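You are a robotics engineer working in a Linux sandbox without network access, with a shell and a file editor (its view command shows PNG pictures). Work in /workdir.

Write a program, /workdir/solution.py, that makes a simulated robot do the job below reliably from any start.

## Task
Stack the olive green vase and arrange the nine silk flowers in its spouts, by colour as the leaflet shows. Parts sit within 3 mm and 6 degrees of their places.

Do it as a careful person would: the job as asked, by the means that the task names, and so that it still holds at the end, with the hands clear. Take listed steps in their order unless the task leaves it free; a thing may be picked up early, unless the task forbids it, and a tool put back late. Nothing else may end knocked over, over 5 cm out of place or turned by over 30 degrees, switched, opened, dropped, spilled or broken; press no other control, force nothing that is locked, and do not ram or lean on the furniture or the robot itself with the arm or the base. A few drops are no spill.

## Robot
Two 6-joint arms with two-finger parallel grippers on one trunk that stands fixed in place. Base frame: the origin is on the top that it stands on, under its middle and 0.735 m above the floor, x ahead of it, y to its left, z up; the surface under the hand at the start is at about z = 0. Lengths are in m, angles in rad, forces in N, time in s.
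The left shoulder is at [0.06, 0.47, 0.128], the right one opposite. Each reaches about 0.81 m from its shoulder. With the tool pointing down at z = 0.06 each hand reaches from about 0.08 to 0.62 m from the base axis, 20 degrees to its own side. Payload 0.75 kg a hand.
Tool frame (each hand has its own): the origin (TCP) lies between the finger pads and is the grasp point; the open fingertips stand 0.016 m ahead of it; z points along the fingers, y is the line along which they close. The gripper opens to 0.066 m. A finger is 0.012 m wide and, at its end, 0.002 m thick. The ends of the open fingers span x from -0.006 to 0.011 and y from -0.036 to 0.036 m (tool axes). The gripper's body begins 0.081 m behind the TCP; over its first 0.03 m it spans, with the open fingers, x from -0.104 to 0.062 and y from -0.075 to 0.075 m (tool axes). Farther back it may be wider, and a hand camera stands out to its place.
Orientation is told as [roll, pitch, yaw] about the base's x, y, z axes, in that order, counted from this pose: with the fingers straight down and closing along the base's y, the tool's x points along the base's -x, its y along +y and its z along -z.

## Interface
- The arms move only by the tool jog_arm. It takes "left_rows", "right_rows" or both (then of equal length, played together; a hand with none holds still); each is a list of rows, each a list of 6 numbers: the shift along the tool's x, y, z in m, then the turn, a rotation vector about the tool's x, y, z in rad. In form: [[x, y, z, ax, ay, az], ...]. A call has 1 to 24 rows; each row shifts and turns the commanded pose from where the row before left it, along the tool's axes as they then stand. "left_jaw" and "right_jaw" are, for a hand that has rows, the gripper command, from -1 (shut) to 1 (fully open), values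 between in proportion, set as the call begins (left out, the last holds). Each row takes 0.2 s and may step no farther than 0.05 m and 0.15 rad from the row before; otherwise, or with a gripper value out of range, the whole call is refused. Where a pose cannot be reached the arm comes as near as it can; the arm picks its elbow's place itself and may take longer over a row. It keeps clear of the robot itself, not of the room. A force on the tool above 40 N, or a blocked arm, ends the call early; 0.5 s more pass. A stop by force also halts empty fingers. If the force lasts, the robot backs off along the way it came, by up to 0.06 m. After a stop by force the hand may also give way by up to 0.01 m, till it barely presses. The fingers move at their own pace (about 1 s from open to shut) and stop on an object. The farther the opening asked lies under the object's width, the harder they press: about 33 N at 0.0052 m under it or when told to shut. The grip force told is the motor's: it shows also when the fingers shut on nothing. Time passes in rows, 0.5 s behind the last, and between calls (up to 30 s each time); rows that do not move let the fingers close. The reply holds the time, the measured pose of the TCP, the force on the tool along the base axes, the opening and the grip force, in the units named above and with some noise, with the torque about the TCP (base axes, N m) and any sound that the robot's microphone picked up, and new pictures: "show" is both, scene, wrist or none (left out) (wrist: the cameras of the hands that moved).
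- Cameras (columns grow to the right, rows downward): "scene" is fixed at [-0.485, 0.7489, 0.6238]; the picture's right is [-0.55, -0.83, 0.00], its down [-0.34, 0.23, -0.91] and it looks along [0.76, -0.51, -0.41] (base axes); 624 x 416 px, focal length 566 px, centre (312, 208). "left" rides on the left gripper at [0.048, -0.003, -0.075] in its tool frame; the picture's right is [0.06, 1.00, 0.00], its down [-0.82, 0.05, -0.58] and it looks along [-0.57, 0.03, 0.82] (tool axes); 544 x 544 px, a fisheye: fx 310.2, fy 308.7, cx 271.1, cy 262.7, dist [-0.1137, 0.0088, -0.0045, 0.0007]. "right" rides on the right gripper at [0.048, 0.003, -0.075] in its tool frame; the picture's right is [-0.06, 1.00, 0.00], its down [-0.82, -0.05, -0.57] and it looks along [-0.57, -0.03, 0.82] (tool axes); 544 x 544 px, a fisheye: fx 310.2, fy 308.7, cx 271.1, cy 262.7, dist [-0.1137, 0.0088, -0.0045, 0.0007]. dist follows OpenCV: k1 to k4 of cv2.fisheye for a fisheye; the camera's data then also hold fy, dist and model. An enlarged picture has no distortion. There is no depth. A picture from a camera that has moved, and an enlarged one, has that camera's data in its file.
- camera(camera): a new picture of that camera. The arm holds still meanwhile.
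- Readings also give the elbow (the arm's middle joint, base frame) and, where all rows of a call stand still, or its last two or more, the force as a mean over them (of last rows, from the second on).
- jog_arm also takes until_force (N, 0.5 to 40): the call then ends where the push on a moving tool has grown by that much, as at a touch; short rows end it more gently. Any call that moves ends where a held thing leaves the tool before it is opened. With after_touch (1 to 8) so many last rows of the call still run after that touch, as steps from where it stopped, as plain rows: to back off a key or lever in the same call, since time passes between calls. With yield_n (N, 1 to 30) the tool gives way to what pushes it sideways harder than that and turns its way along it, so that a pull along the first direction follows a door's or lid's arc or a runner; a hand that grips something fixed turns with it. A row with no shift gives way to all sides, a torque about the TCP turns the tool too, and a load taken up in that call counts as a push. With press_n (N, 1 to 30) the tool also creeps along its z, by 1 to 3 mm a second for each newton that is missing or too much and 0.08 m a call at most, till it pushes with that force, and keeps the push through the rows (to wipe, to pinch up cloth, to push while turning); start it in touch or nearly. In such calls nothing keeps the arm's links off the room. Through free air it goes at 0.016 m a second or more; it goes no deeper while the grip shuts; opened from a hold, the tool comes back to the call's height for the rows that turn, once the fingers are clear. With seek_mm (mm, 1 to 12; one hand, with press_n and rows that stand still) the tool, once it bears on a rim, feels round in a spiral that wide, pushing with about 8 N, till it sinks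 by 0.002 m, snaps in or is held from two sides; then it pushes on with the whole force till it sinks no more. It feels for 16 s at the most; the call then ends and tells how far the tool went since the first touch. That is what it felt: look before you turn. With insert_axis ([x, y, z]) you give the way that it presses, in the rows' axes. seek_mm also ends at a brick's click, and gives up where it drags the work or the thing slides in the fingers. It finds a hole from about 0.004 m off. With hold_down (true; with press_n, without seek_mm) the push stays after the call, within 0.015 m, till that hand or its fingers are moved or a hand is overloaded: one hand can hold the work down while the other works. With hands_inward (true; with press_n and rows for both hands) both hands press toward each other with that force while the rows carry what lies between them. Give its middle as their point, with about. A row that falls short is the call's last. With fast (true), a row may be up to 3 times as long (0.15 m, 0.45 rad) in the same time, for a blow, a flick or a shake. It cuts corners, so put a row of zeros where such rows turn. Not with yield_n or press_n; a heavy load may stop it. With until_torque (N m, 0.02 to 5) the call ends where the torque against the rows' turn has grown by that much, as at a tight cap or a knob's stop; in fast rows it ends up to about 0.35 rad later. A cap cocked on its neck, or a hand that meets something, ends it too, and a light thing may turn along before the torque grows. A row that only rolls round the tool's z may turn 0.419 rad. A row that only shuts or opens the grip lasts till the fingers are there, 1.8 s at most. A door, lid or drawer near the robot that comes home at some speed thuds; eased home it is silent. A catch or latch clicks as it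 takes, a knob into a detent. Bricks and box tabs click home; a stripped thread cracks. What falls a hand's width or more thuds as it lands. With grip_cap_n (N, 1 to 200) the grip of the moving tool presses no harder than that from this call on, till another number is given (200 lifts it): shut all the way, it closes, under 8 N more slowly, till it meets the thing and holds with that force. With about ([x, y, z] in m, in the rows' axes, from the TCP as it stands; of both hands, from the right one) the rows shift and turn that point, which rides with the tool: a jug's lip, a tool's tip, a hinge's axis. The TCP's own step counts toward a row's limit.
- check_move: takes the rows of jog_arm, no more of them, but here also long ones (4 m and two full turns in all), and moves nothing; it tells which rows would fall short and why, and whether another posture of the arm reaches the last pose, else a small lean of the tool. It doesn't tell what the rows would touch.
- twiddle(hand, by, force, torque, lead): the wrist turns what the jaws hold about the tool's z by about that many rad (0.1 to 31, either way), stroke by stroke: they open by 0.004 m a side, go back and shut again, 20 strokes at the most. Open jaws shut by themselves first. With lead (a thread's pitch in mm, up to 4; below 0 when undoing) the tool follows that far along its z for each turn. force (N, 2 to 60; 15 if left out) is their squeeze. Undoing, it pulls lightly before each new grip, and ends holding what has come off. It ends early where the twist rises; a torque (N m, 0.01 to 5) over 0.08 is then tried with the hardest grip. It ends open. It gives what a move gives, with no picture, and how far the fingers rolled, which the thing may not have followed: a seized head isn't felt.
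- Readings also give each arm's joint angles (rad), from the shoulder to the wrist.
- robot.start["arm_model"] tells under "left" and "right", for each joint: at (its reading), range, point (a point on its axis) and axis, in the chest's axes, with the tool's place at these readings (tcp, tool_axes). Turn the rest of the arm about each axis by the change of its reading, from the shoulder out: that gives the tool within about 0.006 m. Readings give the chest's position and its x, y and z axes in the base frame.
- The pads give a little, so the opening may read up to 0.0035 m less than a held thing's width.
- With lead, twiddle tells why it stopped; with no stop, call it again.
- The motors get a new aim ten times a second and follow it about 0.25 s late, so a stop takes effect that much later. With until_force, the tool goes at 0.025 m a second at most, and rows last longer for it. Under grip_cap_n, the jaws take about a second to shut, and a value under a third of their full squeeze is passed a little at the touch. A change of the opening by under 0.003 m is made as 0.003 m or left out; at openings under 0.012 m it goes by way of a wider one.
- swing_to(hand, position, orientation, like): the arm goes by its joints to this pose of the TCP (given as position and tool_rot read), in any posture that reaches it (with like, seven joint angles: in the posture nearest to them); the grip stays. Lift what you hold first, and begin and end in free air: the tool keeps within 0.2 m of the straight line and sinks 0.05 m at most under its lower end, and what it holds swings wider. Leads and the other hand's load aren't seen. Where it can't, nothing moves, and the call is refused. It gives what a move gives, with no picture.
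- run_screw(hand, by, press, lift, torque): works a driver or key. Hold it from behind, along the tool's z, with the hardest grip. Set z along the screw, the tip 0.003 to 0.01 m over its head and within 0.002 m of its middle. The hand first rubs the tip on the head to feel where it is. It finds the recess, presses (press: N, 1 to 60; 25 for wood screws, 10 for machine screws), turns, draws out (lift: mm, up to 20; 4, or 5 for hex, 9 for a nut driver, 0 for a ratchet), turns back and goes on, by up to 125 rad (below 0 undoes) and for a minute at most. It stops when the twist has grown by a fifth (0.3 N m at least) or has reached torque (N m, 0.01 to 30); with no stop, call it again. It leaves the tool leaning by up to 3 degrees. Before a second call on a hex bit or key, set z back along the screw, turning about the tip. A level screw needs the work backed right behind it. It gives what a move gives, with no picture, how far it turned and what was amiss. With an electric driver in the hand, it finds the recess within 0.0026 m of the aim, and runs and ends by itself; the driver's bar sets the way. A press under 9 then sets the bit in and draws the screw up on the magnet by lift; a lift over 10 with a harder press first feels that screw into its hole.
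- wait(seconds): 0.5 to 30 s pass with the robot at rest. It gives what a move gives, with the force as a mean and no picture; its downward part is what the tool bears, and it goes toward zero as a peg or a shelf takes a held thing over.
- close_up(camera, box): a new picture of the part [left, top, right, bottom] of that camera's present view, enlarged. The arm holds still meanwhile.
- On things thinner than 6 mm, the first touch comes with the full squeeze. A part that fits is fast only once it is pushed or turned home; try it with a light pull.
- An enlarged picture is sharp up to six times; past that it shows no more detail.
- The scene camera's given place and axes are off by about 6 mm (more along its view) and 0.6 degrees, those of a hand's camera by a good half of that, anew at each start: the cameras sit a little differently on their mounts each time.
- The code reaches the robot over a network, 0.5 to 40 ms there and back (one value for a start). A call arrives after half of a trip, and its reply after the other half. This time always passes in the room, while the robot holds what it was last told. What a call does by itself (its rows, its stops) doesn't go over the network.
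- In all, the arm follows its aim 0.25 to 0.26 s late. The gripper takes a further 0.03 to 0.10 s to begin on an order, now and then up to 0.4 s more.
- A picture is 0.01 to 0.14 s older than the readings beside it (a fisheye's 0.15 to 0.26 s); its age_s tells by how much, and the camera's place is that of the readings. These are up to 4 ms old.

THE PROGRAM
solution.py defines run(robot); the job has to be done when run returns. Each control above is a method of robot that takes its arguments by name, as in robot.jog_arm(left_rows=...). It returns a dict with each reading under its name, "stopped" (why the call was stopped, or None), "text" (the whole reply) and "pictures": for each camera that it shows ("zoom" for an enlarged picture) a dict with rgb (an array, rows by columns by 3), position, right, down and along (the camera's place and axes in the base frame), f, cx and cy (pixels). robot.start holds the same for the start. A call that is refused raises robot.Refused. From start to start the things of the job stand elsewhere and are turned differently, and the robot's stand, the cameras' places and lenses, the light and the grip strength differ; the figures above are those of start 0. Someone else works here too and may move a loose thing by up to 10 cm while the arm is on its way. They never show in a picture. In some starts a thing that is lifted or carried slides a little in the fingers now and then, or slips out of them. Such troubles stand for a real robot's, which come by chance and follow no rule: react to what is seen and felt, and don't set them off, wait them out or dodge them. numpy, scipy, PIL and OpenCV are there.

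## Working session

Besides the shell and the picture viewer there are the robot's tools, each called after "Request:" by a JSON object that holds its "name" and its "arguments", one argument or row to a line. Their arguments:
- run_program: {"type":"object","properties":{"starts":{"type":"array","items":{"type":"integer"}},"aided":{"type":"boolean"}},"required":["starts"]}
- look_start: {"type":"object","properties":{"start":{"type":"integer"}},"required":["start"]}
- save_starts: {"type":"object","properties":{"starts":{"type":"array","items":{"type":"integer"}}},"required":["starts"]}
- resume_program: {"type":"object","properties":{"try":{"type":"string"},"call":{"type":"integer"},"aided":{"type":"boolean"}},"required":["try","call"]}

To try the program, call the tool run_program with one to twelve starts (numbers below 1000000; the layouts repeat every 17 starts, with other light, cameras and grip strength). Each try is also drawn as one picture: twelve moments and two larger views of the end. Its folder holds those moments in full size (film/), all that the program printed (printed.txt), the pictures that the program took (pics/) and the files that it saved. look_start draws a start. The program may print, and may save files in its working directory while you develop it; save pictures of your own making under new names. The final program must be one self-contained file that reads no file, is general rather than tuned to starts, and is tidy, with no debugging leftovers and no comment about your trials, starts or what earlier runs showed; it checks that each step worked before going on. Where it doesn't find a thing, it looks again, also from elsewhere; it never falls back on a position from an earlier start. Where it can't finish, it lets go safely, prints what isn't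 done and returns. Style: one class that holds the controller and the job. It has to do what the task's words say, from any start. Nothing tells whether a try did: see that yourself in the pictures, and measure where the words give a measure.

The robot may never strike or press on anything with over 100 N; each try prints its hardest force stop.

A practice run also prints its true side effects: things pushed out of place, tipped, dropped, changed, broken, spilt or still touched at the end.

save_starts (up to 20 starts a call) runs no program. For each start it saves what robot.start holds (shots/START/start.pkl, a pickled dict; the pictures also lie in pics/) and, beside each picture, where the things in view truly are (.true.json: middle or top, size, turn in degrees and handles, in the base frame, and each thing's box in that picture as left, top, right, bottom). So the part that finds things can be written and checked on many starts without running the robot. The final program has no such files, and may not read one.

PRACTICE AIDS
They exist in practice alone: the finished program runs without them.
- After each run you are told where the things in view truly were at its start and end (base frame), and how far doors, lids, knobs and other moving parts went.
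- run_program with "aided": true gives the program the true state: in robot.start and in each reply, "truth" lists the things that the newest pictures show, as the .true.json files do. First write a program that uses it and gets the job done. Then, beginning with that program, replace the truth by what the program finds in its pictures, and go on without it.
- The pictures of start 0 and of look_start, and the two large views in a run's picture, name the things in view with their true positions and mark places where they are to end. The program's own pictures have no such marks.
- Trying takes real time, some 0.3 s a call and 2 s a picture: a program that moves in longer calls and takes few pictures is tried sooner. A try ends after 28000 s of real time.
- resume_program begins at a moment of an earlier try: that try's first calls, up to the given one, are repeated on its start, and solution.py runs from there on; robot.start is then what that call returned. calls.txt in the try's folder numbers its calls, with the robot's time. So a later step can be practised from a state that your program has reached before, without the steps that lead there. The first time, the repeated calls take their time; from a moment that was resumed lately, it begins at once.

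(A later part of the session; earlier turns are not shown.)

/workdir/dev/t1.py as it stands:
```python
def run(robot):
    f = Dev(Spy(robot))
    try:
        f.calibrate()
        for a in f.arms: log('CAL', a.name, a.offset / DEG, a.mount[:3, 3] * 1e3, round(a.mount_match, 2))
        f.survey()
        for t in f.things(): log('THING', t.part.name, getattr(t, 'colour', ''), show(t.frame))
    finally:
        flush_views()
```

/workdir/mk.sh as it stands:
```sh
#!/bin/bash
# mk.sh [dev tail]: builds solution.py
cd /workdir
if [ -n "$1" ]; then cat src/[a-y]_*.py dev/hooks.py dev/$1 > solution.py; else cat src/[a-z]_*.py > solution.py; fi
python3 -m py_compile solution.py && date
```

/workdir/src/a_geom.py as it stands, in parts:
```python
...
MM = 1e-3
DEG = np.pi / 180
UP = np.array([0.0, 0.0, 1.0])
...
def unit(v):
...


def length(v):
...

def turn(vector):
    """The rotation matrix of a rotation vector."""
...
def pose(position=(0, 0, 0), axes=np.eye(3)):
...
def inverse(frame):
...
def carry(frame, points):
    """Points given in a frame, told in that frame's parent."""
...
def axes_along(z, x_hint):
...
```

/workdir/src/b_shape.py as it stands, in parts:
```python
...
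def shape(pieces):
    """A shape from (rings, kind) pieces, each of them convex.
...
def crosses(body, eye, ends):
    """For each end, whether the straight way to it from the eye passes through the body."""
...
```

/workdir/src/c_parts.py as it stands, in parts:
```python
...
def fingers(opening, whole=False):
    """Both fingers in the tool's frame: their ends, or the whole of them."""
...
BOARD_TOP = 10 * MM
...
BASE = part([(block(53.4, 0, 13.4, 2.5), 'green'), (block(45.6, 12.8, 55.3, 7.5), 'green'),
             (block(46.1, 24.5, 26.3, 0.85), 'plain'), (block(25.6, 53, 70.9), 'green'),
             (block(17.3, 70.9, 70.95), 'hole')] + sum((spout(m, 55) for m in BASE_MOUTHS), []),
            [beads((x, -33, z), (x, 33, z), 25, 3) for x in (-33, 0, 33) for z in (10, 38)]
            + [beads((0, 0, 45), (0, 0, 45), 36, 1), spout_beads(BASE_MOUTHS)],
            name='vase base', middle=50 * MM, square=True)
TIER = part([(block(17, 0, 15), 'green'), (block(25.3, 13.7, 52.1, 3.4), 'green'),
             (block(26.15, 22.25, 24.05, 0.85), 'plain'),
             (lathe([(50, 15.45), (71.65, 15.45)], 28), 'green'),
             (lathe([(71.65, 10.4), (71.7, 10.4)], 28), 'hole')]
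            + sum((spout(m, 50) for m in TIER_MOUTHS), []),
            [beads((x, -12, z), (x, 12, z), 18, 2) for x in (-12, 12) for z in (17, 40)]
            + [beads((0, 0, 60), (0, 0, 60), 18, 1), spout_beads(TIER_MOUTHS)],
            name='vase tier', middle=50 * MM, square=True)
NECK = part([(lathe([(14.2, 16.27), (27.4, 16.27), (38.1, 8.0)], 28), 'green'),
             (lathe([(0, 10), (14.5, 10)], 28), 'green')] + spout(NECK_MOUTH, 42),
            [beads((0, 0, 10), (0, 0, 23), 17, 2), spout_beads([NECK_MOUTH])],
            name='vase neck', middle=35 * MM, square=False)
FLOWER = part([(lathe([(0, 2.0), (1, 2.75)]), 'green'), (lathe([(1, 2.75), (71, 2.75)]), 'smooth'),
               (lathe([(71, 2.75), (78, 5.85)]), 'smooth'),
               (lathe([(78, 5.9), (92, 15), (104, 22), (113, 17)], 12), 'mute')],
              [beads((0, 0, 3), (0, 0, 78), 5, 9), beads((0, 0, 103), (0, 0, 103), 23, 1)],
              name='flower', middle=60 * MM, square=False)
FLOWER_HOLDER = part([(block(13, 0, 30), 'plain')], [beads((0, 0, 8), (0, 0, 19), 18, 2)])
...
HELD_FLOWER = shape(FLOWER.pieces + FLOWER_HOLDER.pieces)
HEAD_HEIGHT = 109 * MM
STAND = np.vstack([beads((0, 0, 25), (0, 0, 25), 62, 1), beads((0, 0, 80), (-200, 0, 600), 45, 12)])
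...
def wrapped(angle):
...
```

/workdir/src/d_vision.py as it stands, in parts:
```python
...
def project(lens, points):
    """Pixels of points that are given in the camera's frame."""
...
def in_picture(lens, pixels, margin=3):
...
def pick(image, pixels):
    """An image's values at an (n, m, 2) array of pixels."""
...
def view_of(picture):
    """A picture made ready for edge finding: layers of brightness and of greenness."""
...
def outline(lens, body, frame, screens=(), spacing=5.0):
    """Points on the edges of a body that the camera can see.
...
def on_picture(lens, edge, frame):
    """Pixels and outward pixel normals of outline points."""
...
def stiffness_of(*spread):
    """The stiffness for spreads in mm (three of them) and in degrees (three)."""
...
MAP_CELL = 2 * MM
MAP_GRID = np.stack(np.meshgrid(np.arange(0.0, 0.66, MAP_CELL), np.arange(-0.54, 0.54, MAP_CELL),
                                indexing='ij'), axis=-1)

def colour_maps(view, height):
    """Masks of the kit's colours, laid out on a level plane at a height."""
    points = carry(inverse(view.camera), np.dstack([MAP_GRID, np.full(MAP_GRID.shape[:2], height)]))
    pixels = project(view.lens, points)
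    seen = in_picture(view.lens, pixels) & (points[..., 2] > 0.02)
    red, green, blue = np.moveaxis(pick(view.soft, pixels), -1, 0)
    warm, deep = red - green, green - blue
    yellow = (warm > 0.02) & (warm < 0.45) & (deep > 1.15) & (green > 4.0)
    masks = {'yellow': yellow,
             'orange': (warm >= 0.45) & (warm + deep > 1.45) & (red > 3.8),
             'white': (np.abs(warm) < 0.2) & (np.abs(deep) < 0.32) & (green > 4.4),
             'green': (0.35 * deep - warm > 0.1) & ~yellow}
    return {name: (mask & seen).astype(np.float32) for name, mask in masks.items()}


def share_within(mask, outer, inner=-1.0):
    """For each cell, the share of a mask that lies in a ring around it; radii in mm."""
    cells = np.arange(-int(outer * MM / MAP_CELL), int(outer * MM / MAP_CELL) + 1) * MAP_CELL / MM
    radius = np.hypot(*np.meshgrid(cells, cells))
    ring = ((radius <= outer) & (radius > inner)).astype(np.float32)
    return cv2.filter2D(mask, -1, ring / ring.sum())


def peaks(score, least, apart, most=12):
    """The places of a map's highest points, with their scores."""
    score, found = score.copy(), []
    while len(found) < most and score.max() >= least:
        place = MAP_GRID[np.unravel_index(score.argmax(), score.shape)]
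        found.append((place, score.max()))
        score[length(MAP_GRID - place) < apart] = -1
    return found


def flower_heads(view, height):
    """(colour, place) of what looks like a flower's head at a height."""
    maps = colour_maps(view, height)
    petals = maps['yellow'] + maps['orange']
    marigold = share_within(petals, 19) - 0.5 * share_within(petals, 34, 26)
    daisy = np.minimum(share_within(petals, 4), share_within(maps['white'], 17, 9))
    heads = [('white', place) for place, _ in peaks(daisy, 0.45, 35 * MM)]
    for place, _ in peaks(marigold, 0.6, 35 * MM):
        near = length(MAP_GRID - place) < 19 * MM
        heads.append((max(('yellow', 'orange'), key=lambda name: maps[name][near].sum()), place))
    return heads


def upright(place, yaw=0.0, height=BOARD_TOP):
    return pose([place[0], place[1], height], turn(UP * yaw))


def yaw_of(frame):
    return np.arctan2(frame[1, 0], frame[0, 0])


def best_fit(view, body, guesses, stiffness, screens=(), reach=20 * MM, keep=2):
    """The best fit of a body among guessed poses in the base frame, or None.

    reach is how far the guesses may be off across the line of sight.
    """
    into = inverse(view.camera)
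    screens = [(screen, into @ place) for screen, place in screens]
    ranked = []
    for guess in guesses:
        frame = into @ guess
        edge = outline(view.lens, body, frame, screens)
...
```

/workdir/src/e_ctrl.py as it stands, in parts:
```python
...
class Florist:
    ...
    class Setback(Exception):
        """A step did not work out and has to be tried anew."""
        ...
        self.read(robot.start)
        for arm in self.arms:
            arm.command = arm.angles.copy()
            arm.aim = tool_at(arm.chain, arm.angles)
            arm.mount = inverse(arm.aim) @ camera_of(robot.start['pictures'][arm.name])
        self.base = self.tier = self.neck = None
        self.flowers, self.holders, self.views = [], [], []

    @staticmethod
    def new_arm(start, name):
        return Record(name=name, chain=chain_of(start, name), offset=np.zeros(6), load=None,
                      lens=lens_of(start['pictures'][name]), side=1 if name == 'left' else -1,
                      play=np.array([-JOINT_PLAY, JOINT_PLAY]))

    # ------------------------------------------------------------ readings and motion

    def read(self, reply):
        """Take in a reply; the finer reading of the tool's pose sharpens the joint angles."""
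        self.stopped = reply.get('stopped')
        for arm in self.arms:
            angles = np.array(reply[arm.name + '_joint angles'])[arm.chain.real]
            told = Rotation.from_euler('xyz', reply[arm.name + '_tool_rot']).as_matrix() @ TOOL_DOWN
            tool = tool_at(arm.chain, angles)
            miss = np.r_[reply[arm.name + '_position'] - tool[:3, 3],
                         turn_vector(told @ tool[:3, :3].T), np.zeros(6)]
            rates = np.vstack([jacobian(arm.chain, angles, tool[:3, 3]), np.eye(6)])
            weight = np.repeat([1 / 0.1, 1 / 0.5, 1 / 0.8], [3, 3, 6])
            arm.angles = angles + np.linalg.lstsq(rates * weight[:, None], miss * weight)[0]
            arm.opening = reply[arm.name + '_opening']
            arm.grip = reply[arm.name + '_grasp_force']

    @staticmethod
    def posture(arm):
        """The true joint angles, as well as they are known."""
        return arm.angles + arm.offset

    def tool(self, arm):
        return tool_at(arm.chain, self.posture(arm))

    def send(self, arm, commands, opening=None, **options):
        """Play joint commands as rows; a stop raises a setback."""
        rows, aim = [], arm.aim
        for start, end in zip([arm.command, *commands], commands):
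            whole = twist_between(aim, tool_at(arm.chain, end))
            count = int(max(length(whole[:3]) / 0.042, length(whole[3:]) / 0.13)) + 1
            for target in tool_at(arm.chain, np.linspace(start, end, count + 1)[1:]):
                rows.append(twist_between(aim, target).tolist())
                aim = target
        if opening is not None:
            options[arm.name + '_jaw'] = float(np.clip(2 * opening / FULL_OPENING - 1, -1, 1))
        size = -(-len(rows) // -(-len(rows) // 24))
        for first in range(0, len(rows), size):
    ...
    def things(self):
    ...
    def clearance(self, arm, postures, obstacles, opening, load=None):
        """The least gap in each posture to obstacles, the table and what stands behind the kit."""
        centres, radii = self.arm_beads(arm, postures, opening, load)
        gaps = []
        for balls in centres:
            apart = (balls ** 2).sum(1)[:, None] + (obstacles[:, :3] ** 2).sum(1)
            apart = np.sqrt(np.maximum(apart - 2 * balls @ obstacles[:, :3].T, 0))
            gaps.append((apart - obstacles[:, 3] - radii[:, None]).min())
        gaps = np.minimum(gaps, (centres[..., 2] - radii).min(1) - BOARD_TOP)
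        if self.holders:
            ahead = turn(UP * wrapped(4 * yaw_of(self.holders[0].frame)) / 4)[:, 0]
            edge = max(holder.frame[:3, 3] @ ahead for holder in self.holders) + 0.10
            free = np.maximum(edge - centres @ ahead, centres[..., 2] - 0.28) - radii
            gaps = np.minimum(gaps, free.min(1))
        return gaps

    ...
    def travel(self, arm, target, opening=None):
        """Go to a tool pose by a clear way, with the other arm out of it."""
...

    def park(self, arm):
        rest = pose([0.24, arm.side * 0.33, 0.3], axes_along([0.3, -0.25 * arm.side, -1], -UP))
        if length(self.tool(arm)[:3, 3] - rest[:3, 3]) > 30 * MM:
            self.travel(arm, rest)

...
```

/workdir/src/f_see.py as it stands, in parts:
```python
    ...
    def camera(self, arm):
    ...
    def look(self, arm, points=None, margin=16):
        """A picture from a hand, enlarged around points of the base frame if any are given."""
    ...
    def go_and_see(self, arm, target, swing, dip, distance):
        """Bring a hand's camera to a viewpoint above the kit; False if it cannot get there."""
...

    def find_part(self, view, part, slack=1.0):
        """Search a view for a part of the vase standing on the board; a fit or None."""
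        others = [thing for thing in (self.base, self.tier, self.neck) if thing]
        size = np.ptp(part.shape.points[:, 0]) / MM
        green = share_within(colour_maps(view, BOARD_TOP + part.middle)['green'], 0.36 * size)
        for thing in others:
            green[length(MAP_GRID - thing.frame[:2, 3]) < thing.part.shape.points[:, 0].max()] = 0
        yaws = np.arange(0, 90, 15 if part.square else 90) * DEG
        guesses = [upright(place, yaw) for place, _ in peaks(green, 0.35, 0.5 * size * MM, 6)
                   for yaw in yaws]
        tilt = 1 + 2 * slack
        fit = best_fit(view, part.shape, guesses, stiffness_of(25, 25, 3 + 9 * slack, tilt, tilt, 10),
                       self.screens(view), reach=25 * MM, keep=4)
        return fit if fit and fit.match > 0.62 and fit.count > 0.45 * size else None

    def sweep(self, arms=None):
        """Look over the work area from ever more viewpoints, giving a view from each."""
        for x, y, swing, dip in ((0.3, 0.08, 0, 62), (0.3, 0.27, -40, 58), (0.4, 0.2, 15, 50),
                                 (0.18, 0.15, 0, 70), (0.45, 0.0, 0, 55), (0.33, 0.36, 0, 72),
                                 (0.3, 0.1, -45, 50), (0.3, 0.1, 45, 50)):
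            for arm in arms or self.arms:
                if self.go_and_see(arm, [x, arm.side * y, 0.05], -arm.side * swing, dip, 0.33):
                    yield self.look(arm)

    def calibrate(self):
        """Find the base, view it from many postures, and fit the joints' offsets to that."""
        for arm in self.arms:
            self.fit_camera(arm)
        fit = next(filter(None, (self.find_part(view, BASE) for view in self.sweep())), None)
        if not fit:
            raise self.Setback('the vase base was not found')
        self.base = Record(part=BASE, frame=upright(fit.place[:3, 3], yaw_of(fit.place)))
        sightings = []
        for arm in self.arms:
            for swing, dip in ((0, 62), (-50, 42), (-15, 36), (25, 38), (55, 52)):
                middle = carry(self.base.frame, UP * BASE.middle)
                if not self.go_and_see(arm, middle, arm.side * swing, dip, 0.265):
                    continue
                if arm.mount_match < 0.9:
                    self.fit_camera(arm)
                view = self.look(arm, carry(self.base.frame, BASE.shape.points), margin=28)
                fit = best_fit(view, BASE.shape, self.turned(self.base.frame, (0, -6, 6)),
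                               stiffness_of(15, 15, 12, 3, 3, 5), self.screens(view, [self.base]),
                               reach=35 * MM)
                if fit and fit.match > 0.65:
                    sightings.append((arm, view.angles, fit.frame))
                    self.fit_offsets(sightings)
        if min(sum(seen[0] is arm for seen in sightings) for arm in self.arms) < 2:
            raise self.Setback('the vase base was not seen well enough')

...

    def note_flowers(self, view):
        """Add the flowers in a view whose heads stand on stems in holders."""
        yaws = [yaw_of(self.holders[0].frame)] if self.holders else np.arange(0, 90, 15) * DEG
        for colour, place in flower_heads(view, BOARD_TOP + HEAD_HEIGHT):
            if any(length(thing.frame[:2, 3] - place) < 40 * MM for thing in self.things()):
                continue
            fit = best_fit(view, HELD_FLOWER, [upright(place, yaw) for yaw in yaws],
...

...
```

View /tmp/m.png

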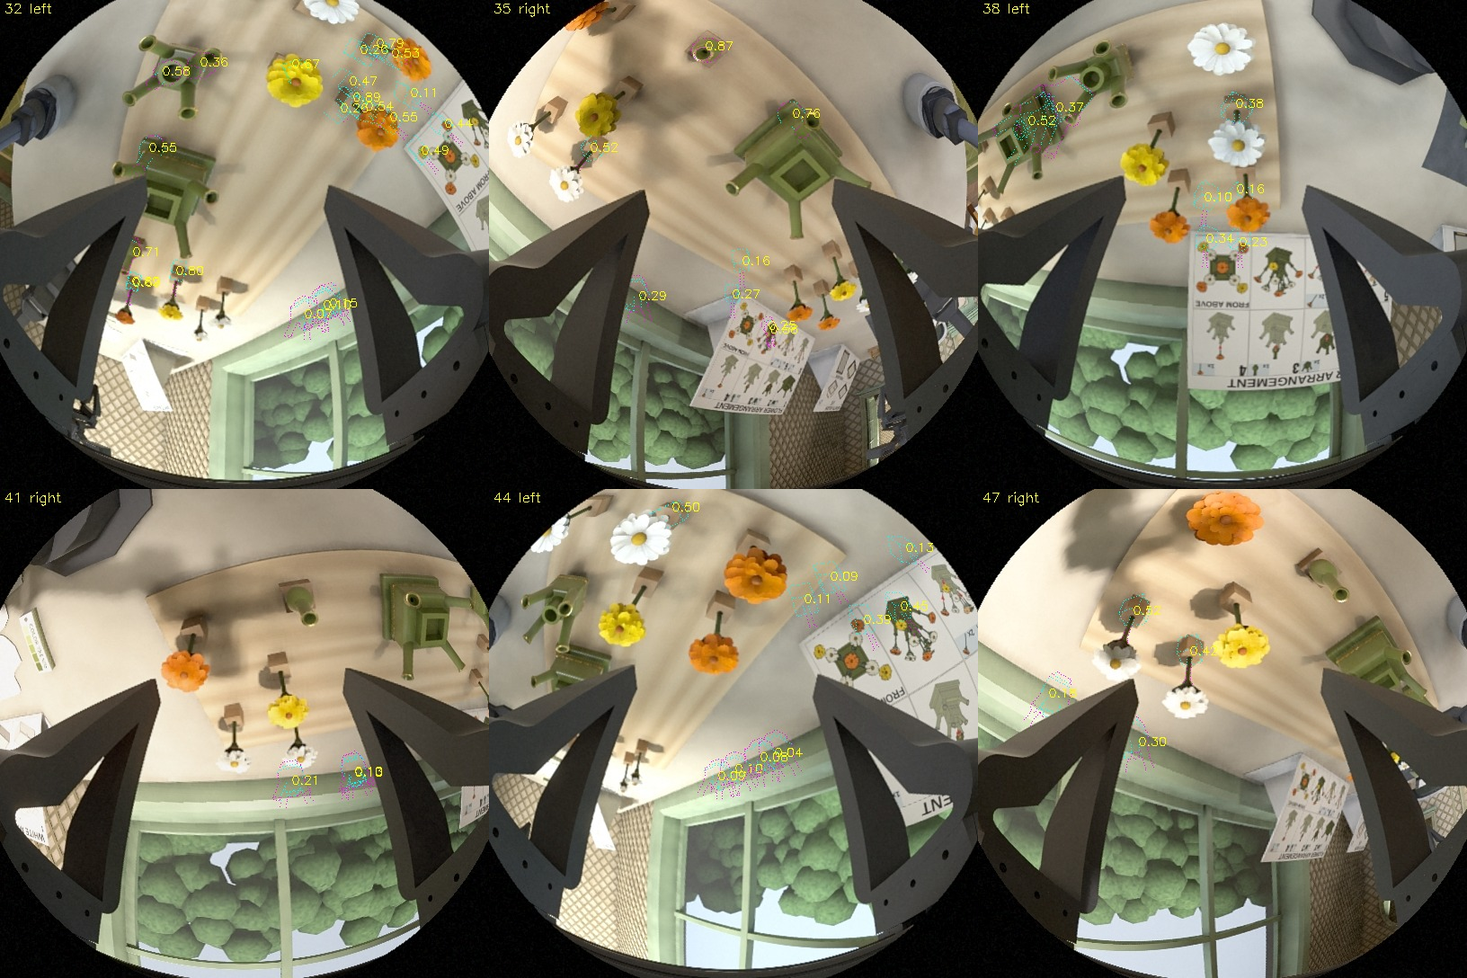

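```bash
cd /workdir && cat > dev/off.py <<'EOF'
# offline harness
import glob, pickle, sys, os
src = ''.join(open(f).read() for f in sorted(glob.glob('/workdir/src/[a-y]_*.py')))
exec(compile(src, 'all_src', 'exec'))
np.set_printoptions(precision=1, suppress=True, linewidth=200)
TRUE = [('white',.158,.269),('white',.251,.289),('white',.458,-.301),('white',.458,-.205),('yellow',.281,.198),('yellow',.362,-.229),('orange',.344,.309),('orange',.373,.218),('orange',.292,-.336)]
def load(p):
    d = pickle.load(open(p, 'rb'))
    rgb = cv2.imdecode(d['rgb'], 1)
    pic = dict(rgb=rgb, f=1, cx=0, cy=0, right=[1,0,0], down=[0,1,0], along=[0,0,1], position=[0,0,0])
    v = view_of(pic); v.lens = d['lens']; v.camera = d['camera']; v.opening = d['opening']; v.d = d; v.name = os.path.basename(p)[:-4]
    v.tool = v.camera @ inverse(d['mount']) if d['arm'] else None
    return v
def draw(v, items, scale=1, gamma=0.7):
    im = (255 * (v.rgb[..., ::-1] / 255.) ** gamma).astype(np.uint8)
    im = cv2.resize(im, None, fx=scale, fy=scale, interpolation=cv2.INTER_CUBIC)
    for body, frame, screens in items:
        e = outline(v.lens, body, frame, screens, 3)
        px, _ = on_picture(v.lens, e, frame)
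        for p, g in zip((px + .5) * scale - .5, e.green): im[int(round(p[1])), int(round(p[0]))] = (255, 0, 255) if g else (255, 255, 0)
    return im
EOF
cat > /tmp/a.py <<'EOF'
exec(open('/workdir/dev/off.py').read())
for run in ('008_start1','008_start6'):
  for p in sorted(glob.glob(f'/workdir/runs/{run}/v/*.pkl')):
    v = load(p)
    if v.lens.dist is None or int(v.name)<30: continue
    out=[]
    for c,pl in flower_heads(v, BOARD_TOP+HEAD_HEIGHT):
        k=min(TRUE,key=lambda t:np.hypot(t[1]-pl[0],t[2]-pl[1])); d=np.hypot(k[1]-pl[0],k[2]-pl[1])*1e3
        ray=np.r_[pl,0.119]-v.camera[:3,3]
        out.append('%s%s%.0f(d%.0f,%.0f)'%(c[0], ('='+k[0][0]) if d<35 else '?', d, length(ray)*1e3, np.arcsin(-unit(ray)[2])/DEG))
    print(run[-1],v.name,' '.join(out))
EOF
python3 /tmp/a.py
```

```text
1 0032 w?60(d307,46) w?162(d377,36) w?143(d370,37) w?84(d315,45) w=o19(d282,52) w=y19(d237,69) w=y27(d225,80) w=o27(d259,59) w=o18(d283,52) w=o26(d265,57) w=o29(d260,59) w=y25(d233,73) o=o8(d269,56) o=o6(d268,56) y=y5(d230,75) o=o16(d582,22) y=y16(d500,26)
1 0035 w?134(d547,24) w=w4(d322,43) w=y19(d271,55) w=y19(d483,27) w?115(d447,30) y=y4(d261,58) y=y11(d461,29) o=o12(d497,26) o=o13(d569,23)
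1 0038 w?47(d347,37) w=w2(d214,81) w=w1(d247,59) w?52(d347,37) w?127(d427,30) w?148(d428,30) w=y19(d284,48) w=o27(d295,46) w=o17(d344,38) w=o29(d293,46) w=o18(d321,41) w=o26(d322,41) y=y5(d270,51) o=o7(d304,44) o=o7(d326,40)
1 0041 w=o21(d274,51) w=y26(d307,44) w=o21(d287,48) w=y27(d307,44) o=o9(d272,51) y=y10(d313,42)
1 0044 w?92(d256,46) w?166(d300,38) w=w3(d203,64) w?93(d244,49) w?196(d309,36) w=o19(d211,60) w=o27(d248,48) w=y21(d251,47) w=y28(d238,50) w=o19(d266,43) w?176(d266,44) w=o26(d203,65) o=o5(d255,46) y=y2(d251,47) o=o4(d205,64)
1 0047 w=w4(d266,43) w=w2(d305,37) w=o23(d192,71) o=o4(d187,77) y=y9(d240,49)
1 0050 w?55(d365,41) w?136(d437,33) w?156(d438,33) w=w2(d241,85) w=w3(d266,65) w?66(d366,41) w=o19(d350,43) w=o19(d333,46) w=y25(d277,60) w=o29(d320,49) w=y19(d294,55) w=o29(d306,52) o=o6(d317,49) o=o7(d332,46) y=y5(d282,59) y=y13(d572,25) o=o16(d640,22)
1 0053 w=o22(d289,56) w=y32(d512,28) o=o15(d568,25) o=o15(d634,22) y=y13(d522,27) y=y12(d321,49) o=o12(d289,56)
1 0057 w?83(d247,54) w?151(d293,43) w=o26(d212,70)
1 0062 w=w5(d242,56) w?144(d440,27) w=y23(d399,30) w?110(d411,29) w?121(d359,34) w?149(d491,24) y=y17(d386,31)
1 0066 w?97(d336,47) w?172(d377,41) w?154(d396,38) w?100(d323,49) w=o20(d291,57) w=w1(d269,65) w=o26(d320,50) w?143(d339,46) w=o25(d277,62) w=o19(d344,45) w=y28(d303,54) w=y21(d329,48) o=o4(d282,60) o=o4(d333,47) y=y9(d316,51)
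1 0069 w=o24(d259,70) w=o23(d265,67) o=o3(d257,71) y=y5(d321,49)
1 0073 w=y29(d255,45) w=y23(d270,42) w=o25(d344,32) w=o34(d328,34) y=y9(d262,44) o=o11(d344,32)
1 0078 w=o34(d306,37) w=o21(d339,33) w=y30(d416,26) w=o21(d329,34) o=o11(d324,35) y=y15(d420,26)
1 0082 w=w3(d207,62) w?98(d219,57) w=y23(d217,58) w=o21(d217,58) w=o25(d204,64) w=o26(d185,82) w=y23(d237,51) w=y24(d216,58) w=o21(d200,67) w=w4(d266,44) y=y2(d222,56) o=o4(d205,63) y=y19(d550,20) o=o24(d649,16)
1 0085 w=w4(d237,50) w=y23(d203,64) w=y21(d205,63) o=o13(d546,20) o=o12(d633,17) y=y10(d532,20) y=y2(d200,66)
6 0033 w?43(d299,49) w?132(d356,39) w?119(d354,39) w?64(d299,48) w=y22(d233,74) w=y30(d227,81) w=o31(d258,60) w?88(d327,43) w=o10(d279,53) w=o18(d271,56) w=y25(d499,27) y=y19(d499,27) o=o13(d265,58) o=o15(d266,57) o=o22(d577,23)
6 0036 w?122(d523,25) w=y25(d258,59) w?55(d533,25) w=y29(d254,61) w?125(d426,31) y=y8(d261,58) o=o19(d566,23)
6 0039 w?38(d328,40) w?122(d402,32) w?105(d411,31) w=o26(d337,39) w?145(d422,30) w=y33(d255,56) w?38(d280,49) w?35(d306,44) w=o9(d313,42) w?65(d356,36) w=o20(d326,40) o=o19(d315,42) o=o14(d297,45) y=y15(d263,53)
6 0042 w=o17(d287,48) w?38(d293,46) w=o24(d272,51) o=o11(d271,51) y=y18(d308,43)
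6 0045 w?71(d236,51) w?157(d283,40) w?140(d285,40) w?76(d254,46) w?142(d240,50) w=o31(d246,48) w=o14(d208,62) w=y25(d253,46) w?133(d251,47) w=y30(d233,52) w?102(d245,48) w=o21(d250,47) o=o15(d249,47) o=o9(d202,65) y=y12(d246,48)
6 0048 w?133(d536,20) w=o24(d190,75) w=y28(d245,48) w=o19(d192,73) o=o3(d188,78) y=y14(d240,50)
6 0051 w?54(d351,43) w=o31(d355,43) w?132(d420,35) w?114(d423,35) w=y31(d273,62) w?78(d378,40) w=o31(d307,52) w=o32(d318,49) w=y21(d574,25) y=y15(d569,25) o=o15(d327,47) o=o20(d635,22) o=o14(d312,50) y=y13(d278,60)
6 0054 w=o23(d292,56) w=o27(d286,57) w=y33(d313,50) o=o13(d289,57) o=o28(d558,26) o=o25(d628,23) y=y18(d317,49)
6 0058 w?131(d273,46) w?72(d233,58)
6 0063 w?131(d413,29) w?126(d339,36) w?101(d383,31)
6 0067 w?146(d363,43) w?130(d388,39) w?76(d314,52) w?77(d334,47) w=o28(d272,64) w?162(d357,43) w=y25(d318,51) w?110(d323,50) w=o31(d315,51) w=o12(d289,58) w=y33(d300,55) w=o30(d274,64) o=o9(d278,62) y=y13(d313,52)
6 0070 w=o18(d263,68) w=o26(d258,71) o=o6(d256,72)
6 0074 w?89(d420,26) w?35(d250,47) w=o33(d336,33) w?40(d320,35) o=o24(d334,33) o=o19(d532,20) y=y19(d255,45)
6 0079 w?40(d303,37) w=o15(d342,33) w?38(d407,27) o=o14(d324,35)
6 0083 w?81(d216,58) w?131(d251,47) w=o29(d203,65) w=y16(d232,52) w=y28(d220,56) w=o22(d197,68) w=o22(d185,83) y=y27(d541,20) o=o11(d202,65)
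6 0086 w=y26(d196,70) o=o21(d540,20) o=o21(d627,17)
```

```bash
cd /workdir && cat > /tmp/a.py <<'EOF'
exec(open('/workdir/dev/off.py').read())
rows=[]
for run in ('008_start1','008_start6'):
  for p in sorted(glob.glob(f'/workdir/runs/{run}/v/*.pkl')):
    v = load(p)
    if v.lens.dist is None or int(v.name)<30: continue
    for c,x,y in TRUE:
        g=np.stack(np.meshgrid(np.arange(-40,40.1,1.),np.arange(-40,40.1,1.)),-1)*MM
        pts=carry(inverse(v.camera),np.dstack([g+[x,y],np.full(g.shape[:2],0.119)]))
        px=project(v.lens,pts)
        ray=np.r_[x,y,0.119]-v.camera[:3,3]
        if in_picture(v.lens,px).all() and length(ray)<0.33 and not crosses(fingers(v.opening,True),carry(inverse(v.tool),v.camera[:3,3]),carry(inverse(v.tool),[[x,y,.119]]))[0]:
            rows.append((c,pick(v.rgb,px)))
rows.sort(key=lambda r:r[0])
ims=[r[1] for r in rows]
while len(ims)%14: ims.append(ims[0]*0)
im=np.vstack([np.hstack(ims[k:k+14]) for k in range(0,len(ims),14)])
cv2.imwrite('/tmp/m.png',im[...,::-1]); print(im.shape)
EOF
python3 /tmp/a.py
```

```text
(405, 1134, 3)
```

View /tmp/m.png

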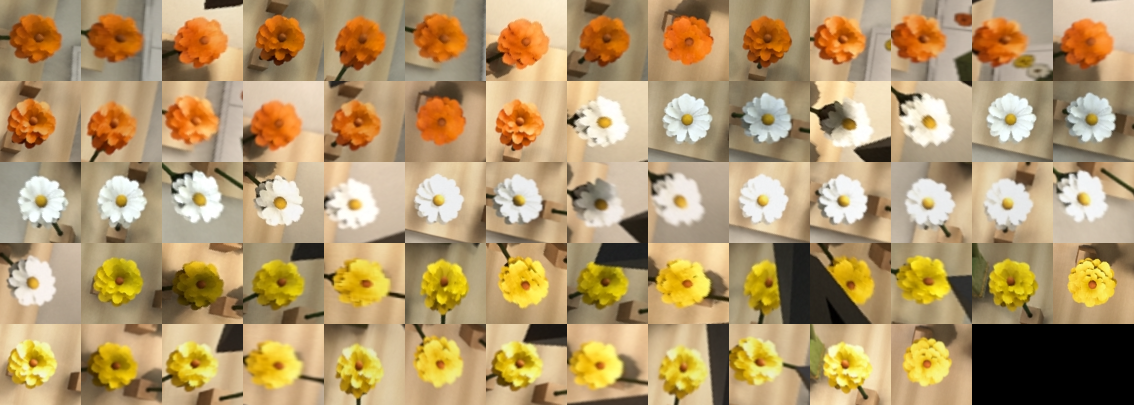

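```bash
cd /workdir && python3 - <<'EOF'
s=open('src/d_vision.py').read()
a=s.index('def colour_maps'); b=s.index('def share_within')
s=s[:a]+'''def colour_map(view, height):
    """The picture's log colours laid out on a level plane at a height, and where it has any."""
    points = carry(inverse(view.camera), np.dstack([MAP_GRID, np.full(MAP_GRID.shape[:2], height)]))
    pixels = project(view.lens, points)
    steep = unit(carry(view.camera, points) - view.camera[:3, 3])[..., 2] < -0.42
    return pick(view.soft, pixels), in_picture(view.lens, pixels) & (points[..., 2] > 0.02) & steep


'''+s[b:]
a=s.index('def share_within'); b=s.index('def peaks')
s=s[:a]+'''def mean_within(layer, radius):
    """For each cell of a map, the mean over a disc around it."""
    cells = np.arange(-int(radius / MAP_CELL), int(radius / MAP_CELL) + 1) * MAP_CELL
    disc = (np.hypot(*np.meshgrid(cells, cells)) <= radius).astype(np.float32)
    return cv2.filter2D(layer.astype(np.float32), -1, disc / disc.sum())


def ring_of(layer, radius):
    """For each cell of a map, twelve values on a circle around it, in rising order."""
    angle = np.arange(12) * np.pi / 6
    steps = np.round(np.c_[np.cos(angle), np.sin(angle)] * radius / MAP_CELL).astype(int)
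    return np.sort([np.roll(layer, step, axis=(0, 1)) for step in steps], axis=0)


'''+s[b:]
a=s.index('def flower_heads'); b=s.index('def upright')
s=s[:a]+'''def flower_heads(view, height):
    """(colour, place) of what looks like a flower's head at a height.

    A marigold is a disc that is yellower than what lies around it; a daisy is a yellow dot
    in a ring of bright and pale petals.
    """
    colours, seen = colour_map(view, height)
    yellow = mean_within(colours @ np.float32([0.65, 0.35, -1]), 3 * MM)
    bright = mean_within(colours[..., 0], 3 * MM)
    seen = mean_within(seen, 14 * MM) > 0.99
    petals, around = ring_of(yellow, 13 * MM), ring_of(yellow, 31 * MM)
    lit = seen & (ring_of(bright, 13 * MM)[2] > 4.0)
    marigold = lit * (petals[1] > 0.7) * (petals[1] - around[7])
    daisy = lit * (petals[8] < 0.35) * (yellow - petals[10])
    heads = [('white', place) for place, _ in peaks(daisy, 0.45, 35 * MM)]
    for place, _ in peaks(mean_within(marigold, 7 * MM), 0.25, 35 * MM):
        red, green, _ = np.median(colours[length(MAP_GRID - place) < 17 * MM], axis=0)
        if red > green - 0.1:
            heads.append(('orange' if red - green > 0.42 else 'yellow', place))
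    return heads


def green_places(view, height, radius):
    """Middles of the green patches of a view, taken to lie at a height."""
    colours, seen = colour_map(view, height)
    red, green, blue = np.moveaxis(colours, -1, 0)
    mask = seen & (0.35 * (green - blue) - red + green > 0.1) & ((green < 4.9) | (green > red))
    return [place for place, _ in peaks(mean_within(mask, radius), 0.35, 1.4 * radius)]


'''+s[b:]
open('src/d_vision.py','w').write(s)
EOF
cat > /tmp/a.py <<'EOF'
exec(open('/workdir/dev/off.py').read())
import time
for run in ('008_start1','008_start6'):
  for p in sorted(glob.glob(f'/workdir/runs/{run}/v/*.pkl')):
    v = load(p)
    if v.lens.dist is None or int(v.name)<30 or int(v.name)>70: continue
    out=[]; t=time.time()
    for c,pl in flower_heads(v, 0.115):
        k=min(TRUE,key=lambda t:np.hypot(t[1]-pl[0],t[2]-pl[1])); d=np.hypot(k[1]-pl[0],k[2]-pl[1])*1e3
        ray=np.r_[pl,0.119]-v.camera[:3,3]
        fit=best_fit(v,HELD_FLOWER,[upright(pl,y) for y in np.arange(0,90,15)*DEG],stiffness_of(6,6,1.5,.4,.4,8),[(fingers(v.opening,True),v.tool)],reach=9*MM)
        e=(fit.place[:2,3]-k[1:])*1e3 if fit else 0
        out.append('%s%s%.0f(%.0f)'%(c[0], ('='+k[0][0]) if d<35 else '?', d, np.arcsin(-unit(ray)[2])/DEG)+('[%.2f n%d e%.0f y%.0f]'%(fit.match,fit.count,length(e),yaw_of(fit.place)/DEG) if fit else ''))
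    print(run[-1],v.name,'%.1fs'%(time.time()-t),' '.join(out))
EOF
python3 /tmp/a.py
```

```text
1 0032 0.3s w?66(46)[0.39 n38 e64 y17] w?89(44)[0.05 n37 e89 y30] w?170(35)[0.44 n32 e172 y14] w?147(36)[0.57 n35 e146 y1] o=o2(55)[0.88 n40 e2 y13] y=y2(74)[0.95 n19 e2 y13] o=o1(55)[0.82 n38 e3 y13] y=y4(26)[0.93 n30 e3 y15]
1 0035 0.3s w=w1(43)[0.87 n31 e2 y2] w?112(29)[0.12 n32 e111 y0] w=w4(41)[0.92 n39 e3 y14] w?70(26)[0.19 n31 e69 y-0] y=y1(57)[0.87 n38 e2 y13] o=o3(26)[0.90 n30 e3 y13] y=y3(28)[0.94 n33 e3 y14]
1 0038 0.4s w?51(37)[0.14 n42 e50 y60] w=w1(58)[0.90 n31 e1 y14] w=w1(81) w?58(37)[0.40 n40 e59 y60] w?147(30)[0.24 n33 e148 y30] w?193(27)[0.40 n35 e192 y60] w?136(30)[0.36 n36 e136 y0] w?168(28)[0.38 n32 e168 y14] w?135(29)[0.43 n35 e136 y45] o=o2(43)[0.68 n41 e0 y14] y=y1(51)[0.95 n42 e1 y14] o=o1(39)[0.90 n41 e0 y13]
1 0041 0.2s w=w8(31)[0.76 n38 e10 y46] w=w10(32)[0.87 n39 e6 y13] y=y6(42)[0.78 n41 e5 y13] o=o6(50)[0.83 n41 e2 y14]
1 0044 0.4s w?96(45)[0.13 n47 e95 y30] w=w3(64)[0.75 n32 e3 y14] w?199(36)[0.45 n42 e200 y59] w?96(48)[0.22 n45 e94 y15] w?171(37)[0.56 n43 e172 y-1] w?171(41)[0.26 n42 e173 y0] w?153(40)[0.37 n43 e153 y75] w?262(31)[0.29 n41 e262 y29] o=o3(62)[0.88 n32 e3 y14] o=o2(45)[0.98 n46 e2 y14] y=y2(46)[0.96 n45 e2 y13]
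1 0047 0.2s w=w5(36)[0.91 n44 e4 y13] w=w5(42)[0.96 n45 e4 y13] o=o6(77)[0.50 n12 e3 y61] y=y6(48)[0.88 n43 e3 y13]
1 0050 0.3s w?58(41)[0.14 n36 e59 y30] w=w2(85) w=w1(64)[0.76 n21 e2 y14] w?72(40)[0.57 n35 e74 y60] w?142(33)[0.56 n32 e144 y44] w?160(33)[0.48 n31 e161 y-0] o=o2(45)[0.92 n36 e1 y14] y=y3(58)[0.92 n36 e2 y14] o=o1(49)[0.87 n30 e2 y14]
1 0053 0.3s w?107(27)[0.17 n29 e106 y-0] w=w2(37)[0.60 n35 e3 y16] w=w4(37)[0.83 n35 e2 y14] w?60(25)[0.31 n26 e60 y-0] y=y3(27)[0.97 n29 e3 y14] o=o7(56)[0.77 n35 e1 y14] y=y8(48)[0.92 n38 e8 y14] o=o18(25)[0.64 n28 e20 y15]
1 0057 0.2s w?87(53)[0.17 n41 e87 y14] w?153(43)[0.57 n42 e155 y61] w=w7(28)[0.82 n33 e7 y15] w?45(25)[0.53 n19 e45 y15]
1 0062 0.2s w=w1(55)[0.71 n42 e4 y14] w?118(33)[0.23 n39 e118 y0] w?147(27)[0.34 n32 e148 y60] w?89(30)[0.21 n38 e90 y30] y=y16(31)[0.83 n36 e12 y13]
1 0066 0.4s w?101(46)[0.22 n37 e102 y15] w=w3(65)[1.00 n20 e2 y15] w=w3(58)[0.82 n33 e2 y14] w?178(40)[0.32 n31 e178 y75] w?104(49)[0.05 n39 e105 y0] w?206(40)[0.57 n28 e206 y0] w?157(38)[0.37 n35 e157 y61] w?181(44)[0.31 n36 e182 y16] w?160(43)[0.32 n37 e159 y74] o=o4(59)[0.94 n33 e1 y13] y=y7(50)[0.94 n33 e0 y13] o=o5(47)[0.87 n38 e1 y15]
1 0069 0.2s w=w5(45)[0.89 n37 e3 y14] w=w6(39)[0.94 n36 e3 y13] o=o3(70)[0.77 n22 e2 y14] y=y7(49)[0.89 n37 e1 y14]
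6 0033 0.3s w?47(48)[0.55 n33 e45 y-1] w?140(38)[0.48 n29 e141 y15] w?68(48)[0.26 n38 e68 y1] w?128(38)[0.49 n35 e128 y0] w?107(69)[0.41 n22 e107 y60] y=y8(26)[0.93 n30 e8 y15] o=o9(57)[0.88 n40 e7 y14] o=o8(56)[0.89 n37 e8 y13]
6 0036 0.3s w=w7(44)[0.95 n38 e10 y14] w?122(31)[0.30 n33 e123 y-0] w=w6(42)[0.92 n39 e8 y14] w?122(25)[0.27 n30 e123 y59] w?71(28)[0.19 n32 e71 y-0] y=y7(58)[0.95 n38 e7 y14] o=o17(27)[0.63 n30 e16 y14]
6 0039 0.4s w=w5(60)[0.93 n30 e7 y14] w?43(39)[0.26 n42 e45 y30] w=w8(83) w?153(29)[0.41 n34 e154 y75] w?107(33)[0.43 n35 e107 y16] w?129(31)[0.42 n38 e129 y75] w=o29(38)[0.17 n40 e26 y45] w?122(30)[0.43 n35 e122 y45] w?111(35)[0.24 n25 e112 y60] o=o13(41)[0.86 n43 e7 y14] o=o10(45)[0.61 n41 e10 y2] y=y14(53)[0.90 n42 e7 y15]
6 0042 0.2s w=w4(32)[0.64 n39 e4 y30] w=w3(32)[0.83 n35 e4 y3] o=o7(51)[0.90 n41 e4 y13] y=y12(43)[1.00 n41 e7 y14]
6 0045 0.5s w?76(46)[0.21 n47 e75 y15] w?161(40)[0.44 n43 e160 y75] w?144(49)[0.15 n46 e145 y61] w?146(39)[0.25 n44 e147 y45] w?75(50)[0.16 n44 e75 y0] w=w7(64)[0.84 n31 e6 y14] w?134(47)[0.24 n45 e134 y13] w?125(43)[0.24 n45 e125 y75] w?211(36)[0.29 n41 e211 y60] w?91(39)[0.30 n43 e89 y30] o=o13(47)[0.91 n47 e7 y14] o=o8(64)[0.93 n30 e7 y14] y=y11(48)[0.98 n47 e6 y14]
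6 0048 0.2s w=w5(43)[0.84 n44 e7 y16] w=w5(37)[0.82 n44 e8 y14] o=o2(78) y=y10(49)[0.84 n43 e7 y14]
6 0051 0.3s w=o35(42)[0.39 n36 e36 y60] w?57(43)[0.23 n35 e57 y14] w=w7(65)[1.00 n19 e7 y14] w=w8(85) w?137(35)[0.50 n32 e136 y13] w?130(33)[0.44 n34 e128 y75] o=o11(47)[0.84 n37 e6 y14] o=o8(49)[0.90 n31 e7 y14] y=y9(59)[0.86 n36 e6 y15] y=y21(25)[0.57 n28 e21 y15]
6 0054 0.3s w?122(29)[0.10 n31 e122 y15] w=w6(37)[0.83 n35 e8 y14] w?68(27)[0.23 n31 e68 y15] o=o9(56)[0.85 n34 e6 y15] y=y14(49)[1.00 n38 e9 y14] o=o22(25)[0.75 n28 e19 y14] y=y17(27)[0.93 n29 e14 y14]
6 0058 0.2s w?75(57)[0.19 n32 e75 y30] w?135(46)[0.57 n40 e136 y14] w=w4(28)[0.73 n26 e4 y1]
6 0063 0.2s w=w5(55)[0.62 n42 e6 y-1] w?123(35)[0.20 n40 e123 y15] w?131(28)[0.21 n38 e131 y75] w?120(25)[0.53 n36 e117 y43] w?81(31)[0.25 n16 e80 y15]
6 0067 0.4s w?79(47)[0.24 n38 e76 y75] w?150(42)[0.19 n37 e151 y-0] w?79(51)[0.10 n40 e79 y-0] w?135(39)[0.47 n30 e135 y60] w?166(43)[0.47 n36 e167 y0] w=w5(66)[0.92 n25 e5 y14] w?143(49)[0.34 n38 e144 y16] w=w6(58)[0.91 n32 e4 y15] w?215(41)[0.41 n37 e216 y30] o=o7(62)[0.94 n31 e7 y14] y=y13(52)[0.97 n32 e7 y14]
6 0070 0.2s w=w5(45)[0.89 n37 e7 y14] w=w5(40)[0.92 n36 e8 y14] o=o3(71)[0.81 n21 e5 y15]
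```

```bash
cd /workdir && python3 - <<'EOF'
s=open('src/f_see.py').read()
a=s.index('    def find_part'); b=s.index('    def calibrate')
s=s[:a]+'''    def find_part(self, view, part, slack=1.0):
        """Search a view for a part of the vase standing on the board; its pose or None."""
        size = np.abs(part.shape.points[:, :2]).max()
        places = [place for place in green_places(view, BOARD_TOP + part.middle, 0.7 * size)
                  if all(length(place - thing.frame[:2, 3]) > thing.part.width + part.width
                         for thing in self.things())]
        yaws = np.arange(0, 90, 15 if part.square else 90) * DEG
        tilt = 1 + 2 * slack
        stiffness = stiffness_of(25, 25, 3 + 9 * slack, tilt, tilt, 10)
        fit = best_fit(view, part.shape, [upright(place, yaw) for place in places[:6] for yaw in yaws],
                       stiffness, self.screens(view), reach=25 * MM, keep=4)
        if not fit or fit.match < 0.55:
            return None
        view = self.look(view.arm, carry(fit.place, part.shape.points), margin=20)
        fit = best_fit(view, part.shape, [fit.place], stiffness, self.screens(view), reach=8 * MM)
        if fit and fit.match > 0.68 and fit.count > 60:
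            return upright(fit.place[:3, 3], yaw_of(fit.place))

    def sweep(self):
        """Look over the work area from ever more viewpoints, giving a view from each."""
        rounds = [((0.29, 0.12, 0, 72), (0.33, 0.25, -30, 66)),
                  ((0.22, 0.2, 10, 62), (0.38, 0.22, 15, 62), (0.2, 0.1, -20, 80)),
                  ((0.3, 0.1, -45, 58), (0.3, 0.1, 45, 58), (0.42, 0.0, 0, 62), (0.3, 0.38, -20, 75))]
        for viewpoints in rounds:
            for arm in sorted(self.arms, key=lambda arm: -self.strayed(arm)):
                for x, y, swing, dip in viewpoints:
                    if self.go_and_see(arm, [x, arm.side * y, 0.05], -arm.side * swing, dip, 0.33):
                        yield self.look(arm)

'''+s[b:]
s=s.replace('''        fit = next(filter(None, (self.find_part(view, BASE) for view in self.sweep())), None)
        if not fit:
            raise self.Setback('the vase base was not found')
        self.base = Record(part=BASE, frame=upright(fit.place[:3, 3], yaw_of(fit.place)))
        sightings = []
        for arm in self.arms:
''','''        found = (self.find_part(view, BASE) for view in self.sweep())
        frame = next((frame for frame in found if frame is not None), None)
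        if frame is None:
            raise self.Setback('the vase base was not found')
        self.base = self.new_thing(BASE, frame)
        sightings = []
        for arm in sorted(self.arms, key=lambda arm: -self.strayed(arm)):
''')
a=s.index('    def note_flowers')
s=s[:a]+'''    @staticmethod
    def new_thing(part, frame, colour=None, holder=None):
        return Record(part=part, frame=frame, colour=colour, holder=holder, slot=None, quality=0.0)

    def note_flowers(self, view):
        """Add the flowers in a view whose heads stand on stems in holders, or place them better."""
        for colour, place in flower_heads(view, BOARD_TOP + HEAD_HEIGHT):
            steepness = unit(view.camera[:3, 3] - np.r_[place, BOARD_TOP + HEAD_HEIGHT])[2]
            known = [thing for thing in self.things() if length(thing.frame[:2, 3] - place) < 35 * MM]
            if steepness < 0.54 or any(thing.slot or thing.colour != colour for thing in known):
                continue
            fit = best_fit(view, HELD_FLOWER, [upright(place, yaw * DEG) for yaw in range(0, 90, 10)],
                           stiffness_of(6, 6, 1.5, 0.4, 0.4, 8), self.screens(view, known),
                           reach=9 * MM, keep=3)
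            if not fit or fit.match < 0.72 or fit.count < 19:
                continue
            if not known:
                known = [self.new_thing(FLOWER, None, colour, self.new_thing(FLOWER_HOLDER, None))]
                self.flowers += known
                self.holders.append(known[0].holder)
            flower, quality = known[0], fit.match ** 2 * fit.count * steepness
            if quality > flower.quality:
                flower.frame = flower.holder.frame = upright(fit.place[:3, 3], yaw_of(fit.place))
                flower.quality = quality

    def survey(self):
        """Find the tier, the neck and the nine flowers."""
        for view in self.sweep():
            self.note_flowers(view)
            for name, part in (('tier', TIER), ('neck', NECK)):
                frame = None if getattr(self, name) else self.find_part(view, part, slack=0)
                if frame is not None:
                    setattr(self, name, self.new_thing(part, frame))
            if self.tier and self.neck and len(self.flowers) >= 9:
                return
'''
open('src/f_see.py','w').write(s)
s=open('src/e_ctrl.py').read()
a=s.index('    def park')
s=s[:a]+'''    @staticmethod
    def rest_pose(arm):
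        return pose([0.24, arm.side * 0.33, 0.3], axes_along([0.3, -0.25 * arm.side, -1], -UP))

    def strayed(self, arm):
        return length(self.tool(arm)[:3, 3] - self.rest_pose(arm)[:3, 3])

    def make_room(self, arm=None):
        """Send every arm but this one to its place of rest."""
        for other in self.arms:
            if other is not arm and self.strayed(other) > 30 * MM:
                self.travel(other, self.rest_pose(other))
'''
s=s.replace('''            ahead = turn(UP * wrapped(4 * yaw_of(self.holders[0].frame)) / 4)[:, 0]
''','''            ahead = turn(UP * self.board_yaw())[:, 0]
''')
s=s.replace('''    @staticmethod
    def ease''','''    def board_yaw(self):
        """The turn of the board, told by the square holders on it."""
        return np.angle(sum(np.exp(4j * yaw_of(holder.frame)) for holder in self.holders)) / 4

    @staticmethod
    def ease''')
open('src/e_ctrl.py','w').write(s)
s=open('src/c_parts.py').read()
s=s.replace("name='vase base', middle=50 * MM,","name='vase base', middle=50 * MM, width=70 * MM,")
s=s.replace("name='vase tier', middle=50 * MM,","name='vase tier', middle=50 * MM, width=35 * MM,")
s=s.replace("name='vase neck', middle=35 * MM,","name='vase neck', middle=35 * MM, width=18 * MM,")
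s=s.replace("name='flower', middle=60 * MM,","name='flower', middle=60 * MM, width=13 * MM,")
s=s.replace("HEAD_HEIGHT = 109 * MM","HEAD_HEIGHT = 105 * MM")
open('src/c_parts.py','w').write(s)
EOF
./mk.sh t1.py; python3 - <<'EOF'
import json
print(open('/workdir/shots/0/pics/000_scene.true.json').read()[:1500] if __import__('os').path.exists('/workdir/shots/0/pics/000_scene.true.json') else __import__('glob').glob('/workdir/shots/0/**',recursive=True))
EOF
```

```text
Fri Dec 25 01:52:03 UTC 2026
{"time_s": 0.0, "things": [{"name": "vase tier", "centre": [0.186, 0.137, 0.057], "size": [0.081, 0.081, 0.095], "yaw": -78.0, "tilt": 0, "foot_top_z": [0.01, 0.105], "box": [356, 258, 415, 319]}, {"name": "vase neck", "centre": [0.254, -0.206, 0.047], "size": [0.033, 0.033, 0.074], "yaw": -78.0, "tilt": 0, "foot_top_z": [0.01, 0.084], "box": [473, 219, 488, 248]}, {"name": "silk marigold", "centre": [0.344, 0.309, 0.067], "size": [0.044, 0.043, 0.114], "yaw": -78.0, "tilt": 0, "foot_top_z": [0.01, 0.124]}, {"name": "silk marigold", "centre": [0.362, -0.229, 0.067], "size": [0.044, 0.043, 0.114], "yaw": -78.0, "tilt": 0, "foot_top_z": [0.01, 0.124], "box": [446, 185, 467, 220]}, {"name": "silk marigold", "centre": [0.292, -0.336, 0.067], "size": [0.044, 0.043, 0.114], "yaw": -78.0, "tilt": 0, "foot_top_z": [0.01, 0.124], "box": [499, 185, 521, 220]}, {"name": "silk marigold", "centre": [0.281, 0.198, 0.067], "size": [0.044, 0.043, 0.114], "yaw": -78.0, "tilt": 0, "foot_top_z": [0.01, 0.124], "box": [315, 244, 341, 284]}, {"name": "silk daisy", "centre": [0.458, -0.301, 0.067], "size": [0.044, 0.043, 0.114], "yaw": -78.0, "tilt": 0, "foot_top_z": [0.01, 0.124], "box": [437, 169, 457, 201]}, {"name": "silk daisy", "centre": [0.158, 0.269, 0.067], "size": [0.044, 0.043, 0.114], "yaw":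 -78.0, "tilt": 0, "foot_top_z": [0.01, 0.124], "box": [321, 284, 351, 332]}, {"name": "silk daisy", "centre": [0.251, 0.289, 0.067], "size": [0.044, 0.043, 0.114], "yaw": -78.0, "tilt": 0, "foot_to
```

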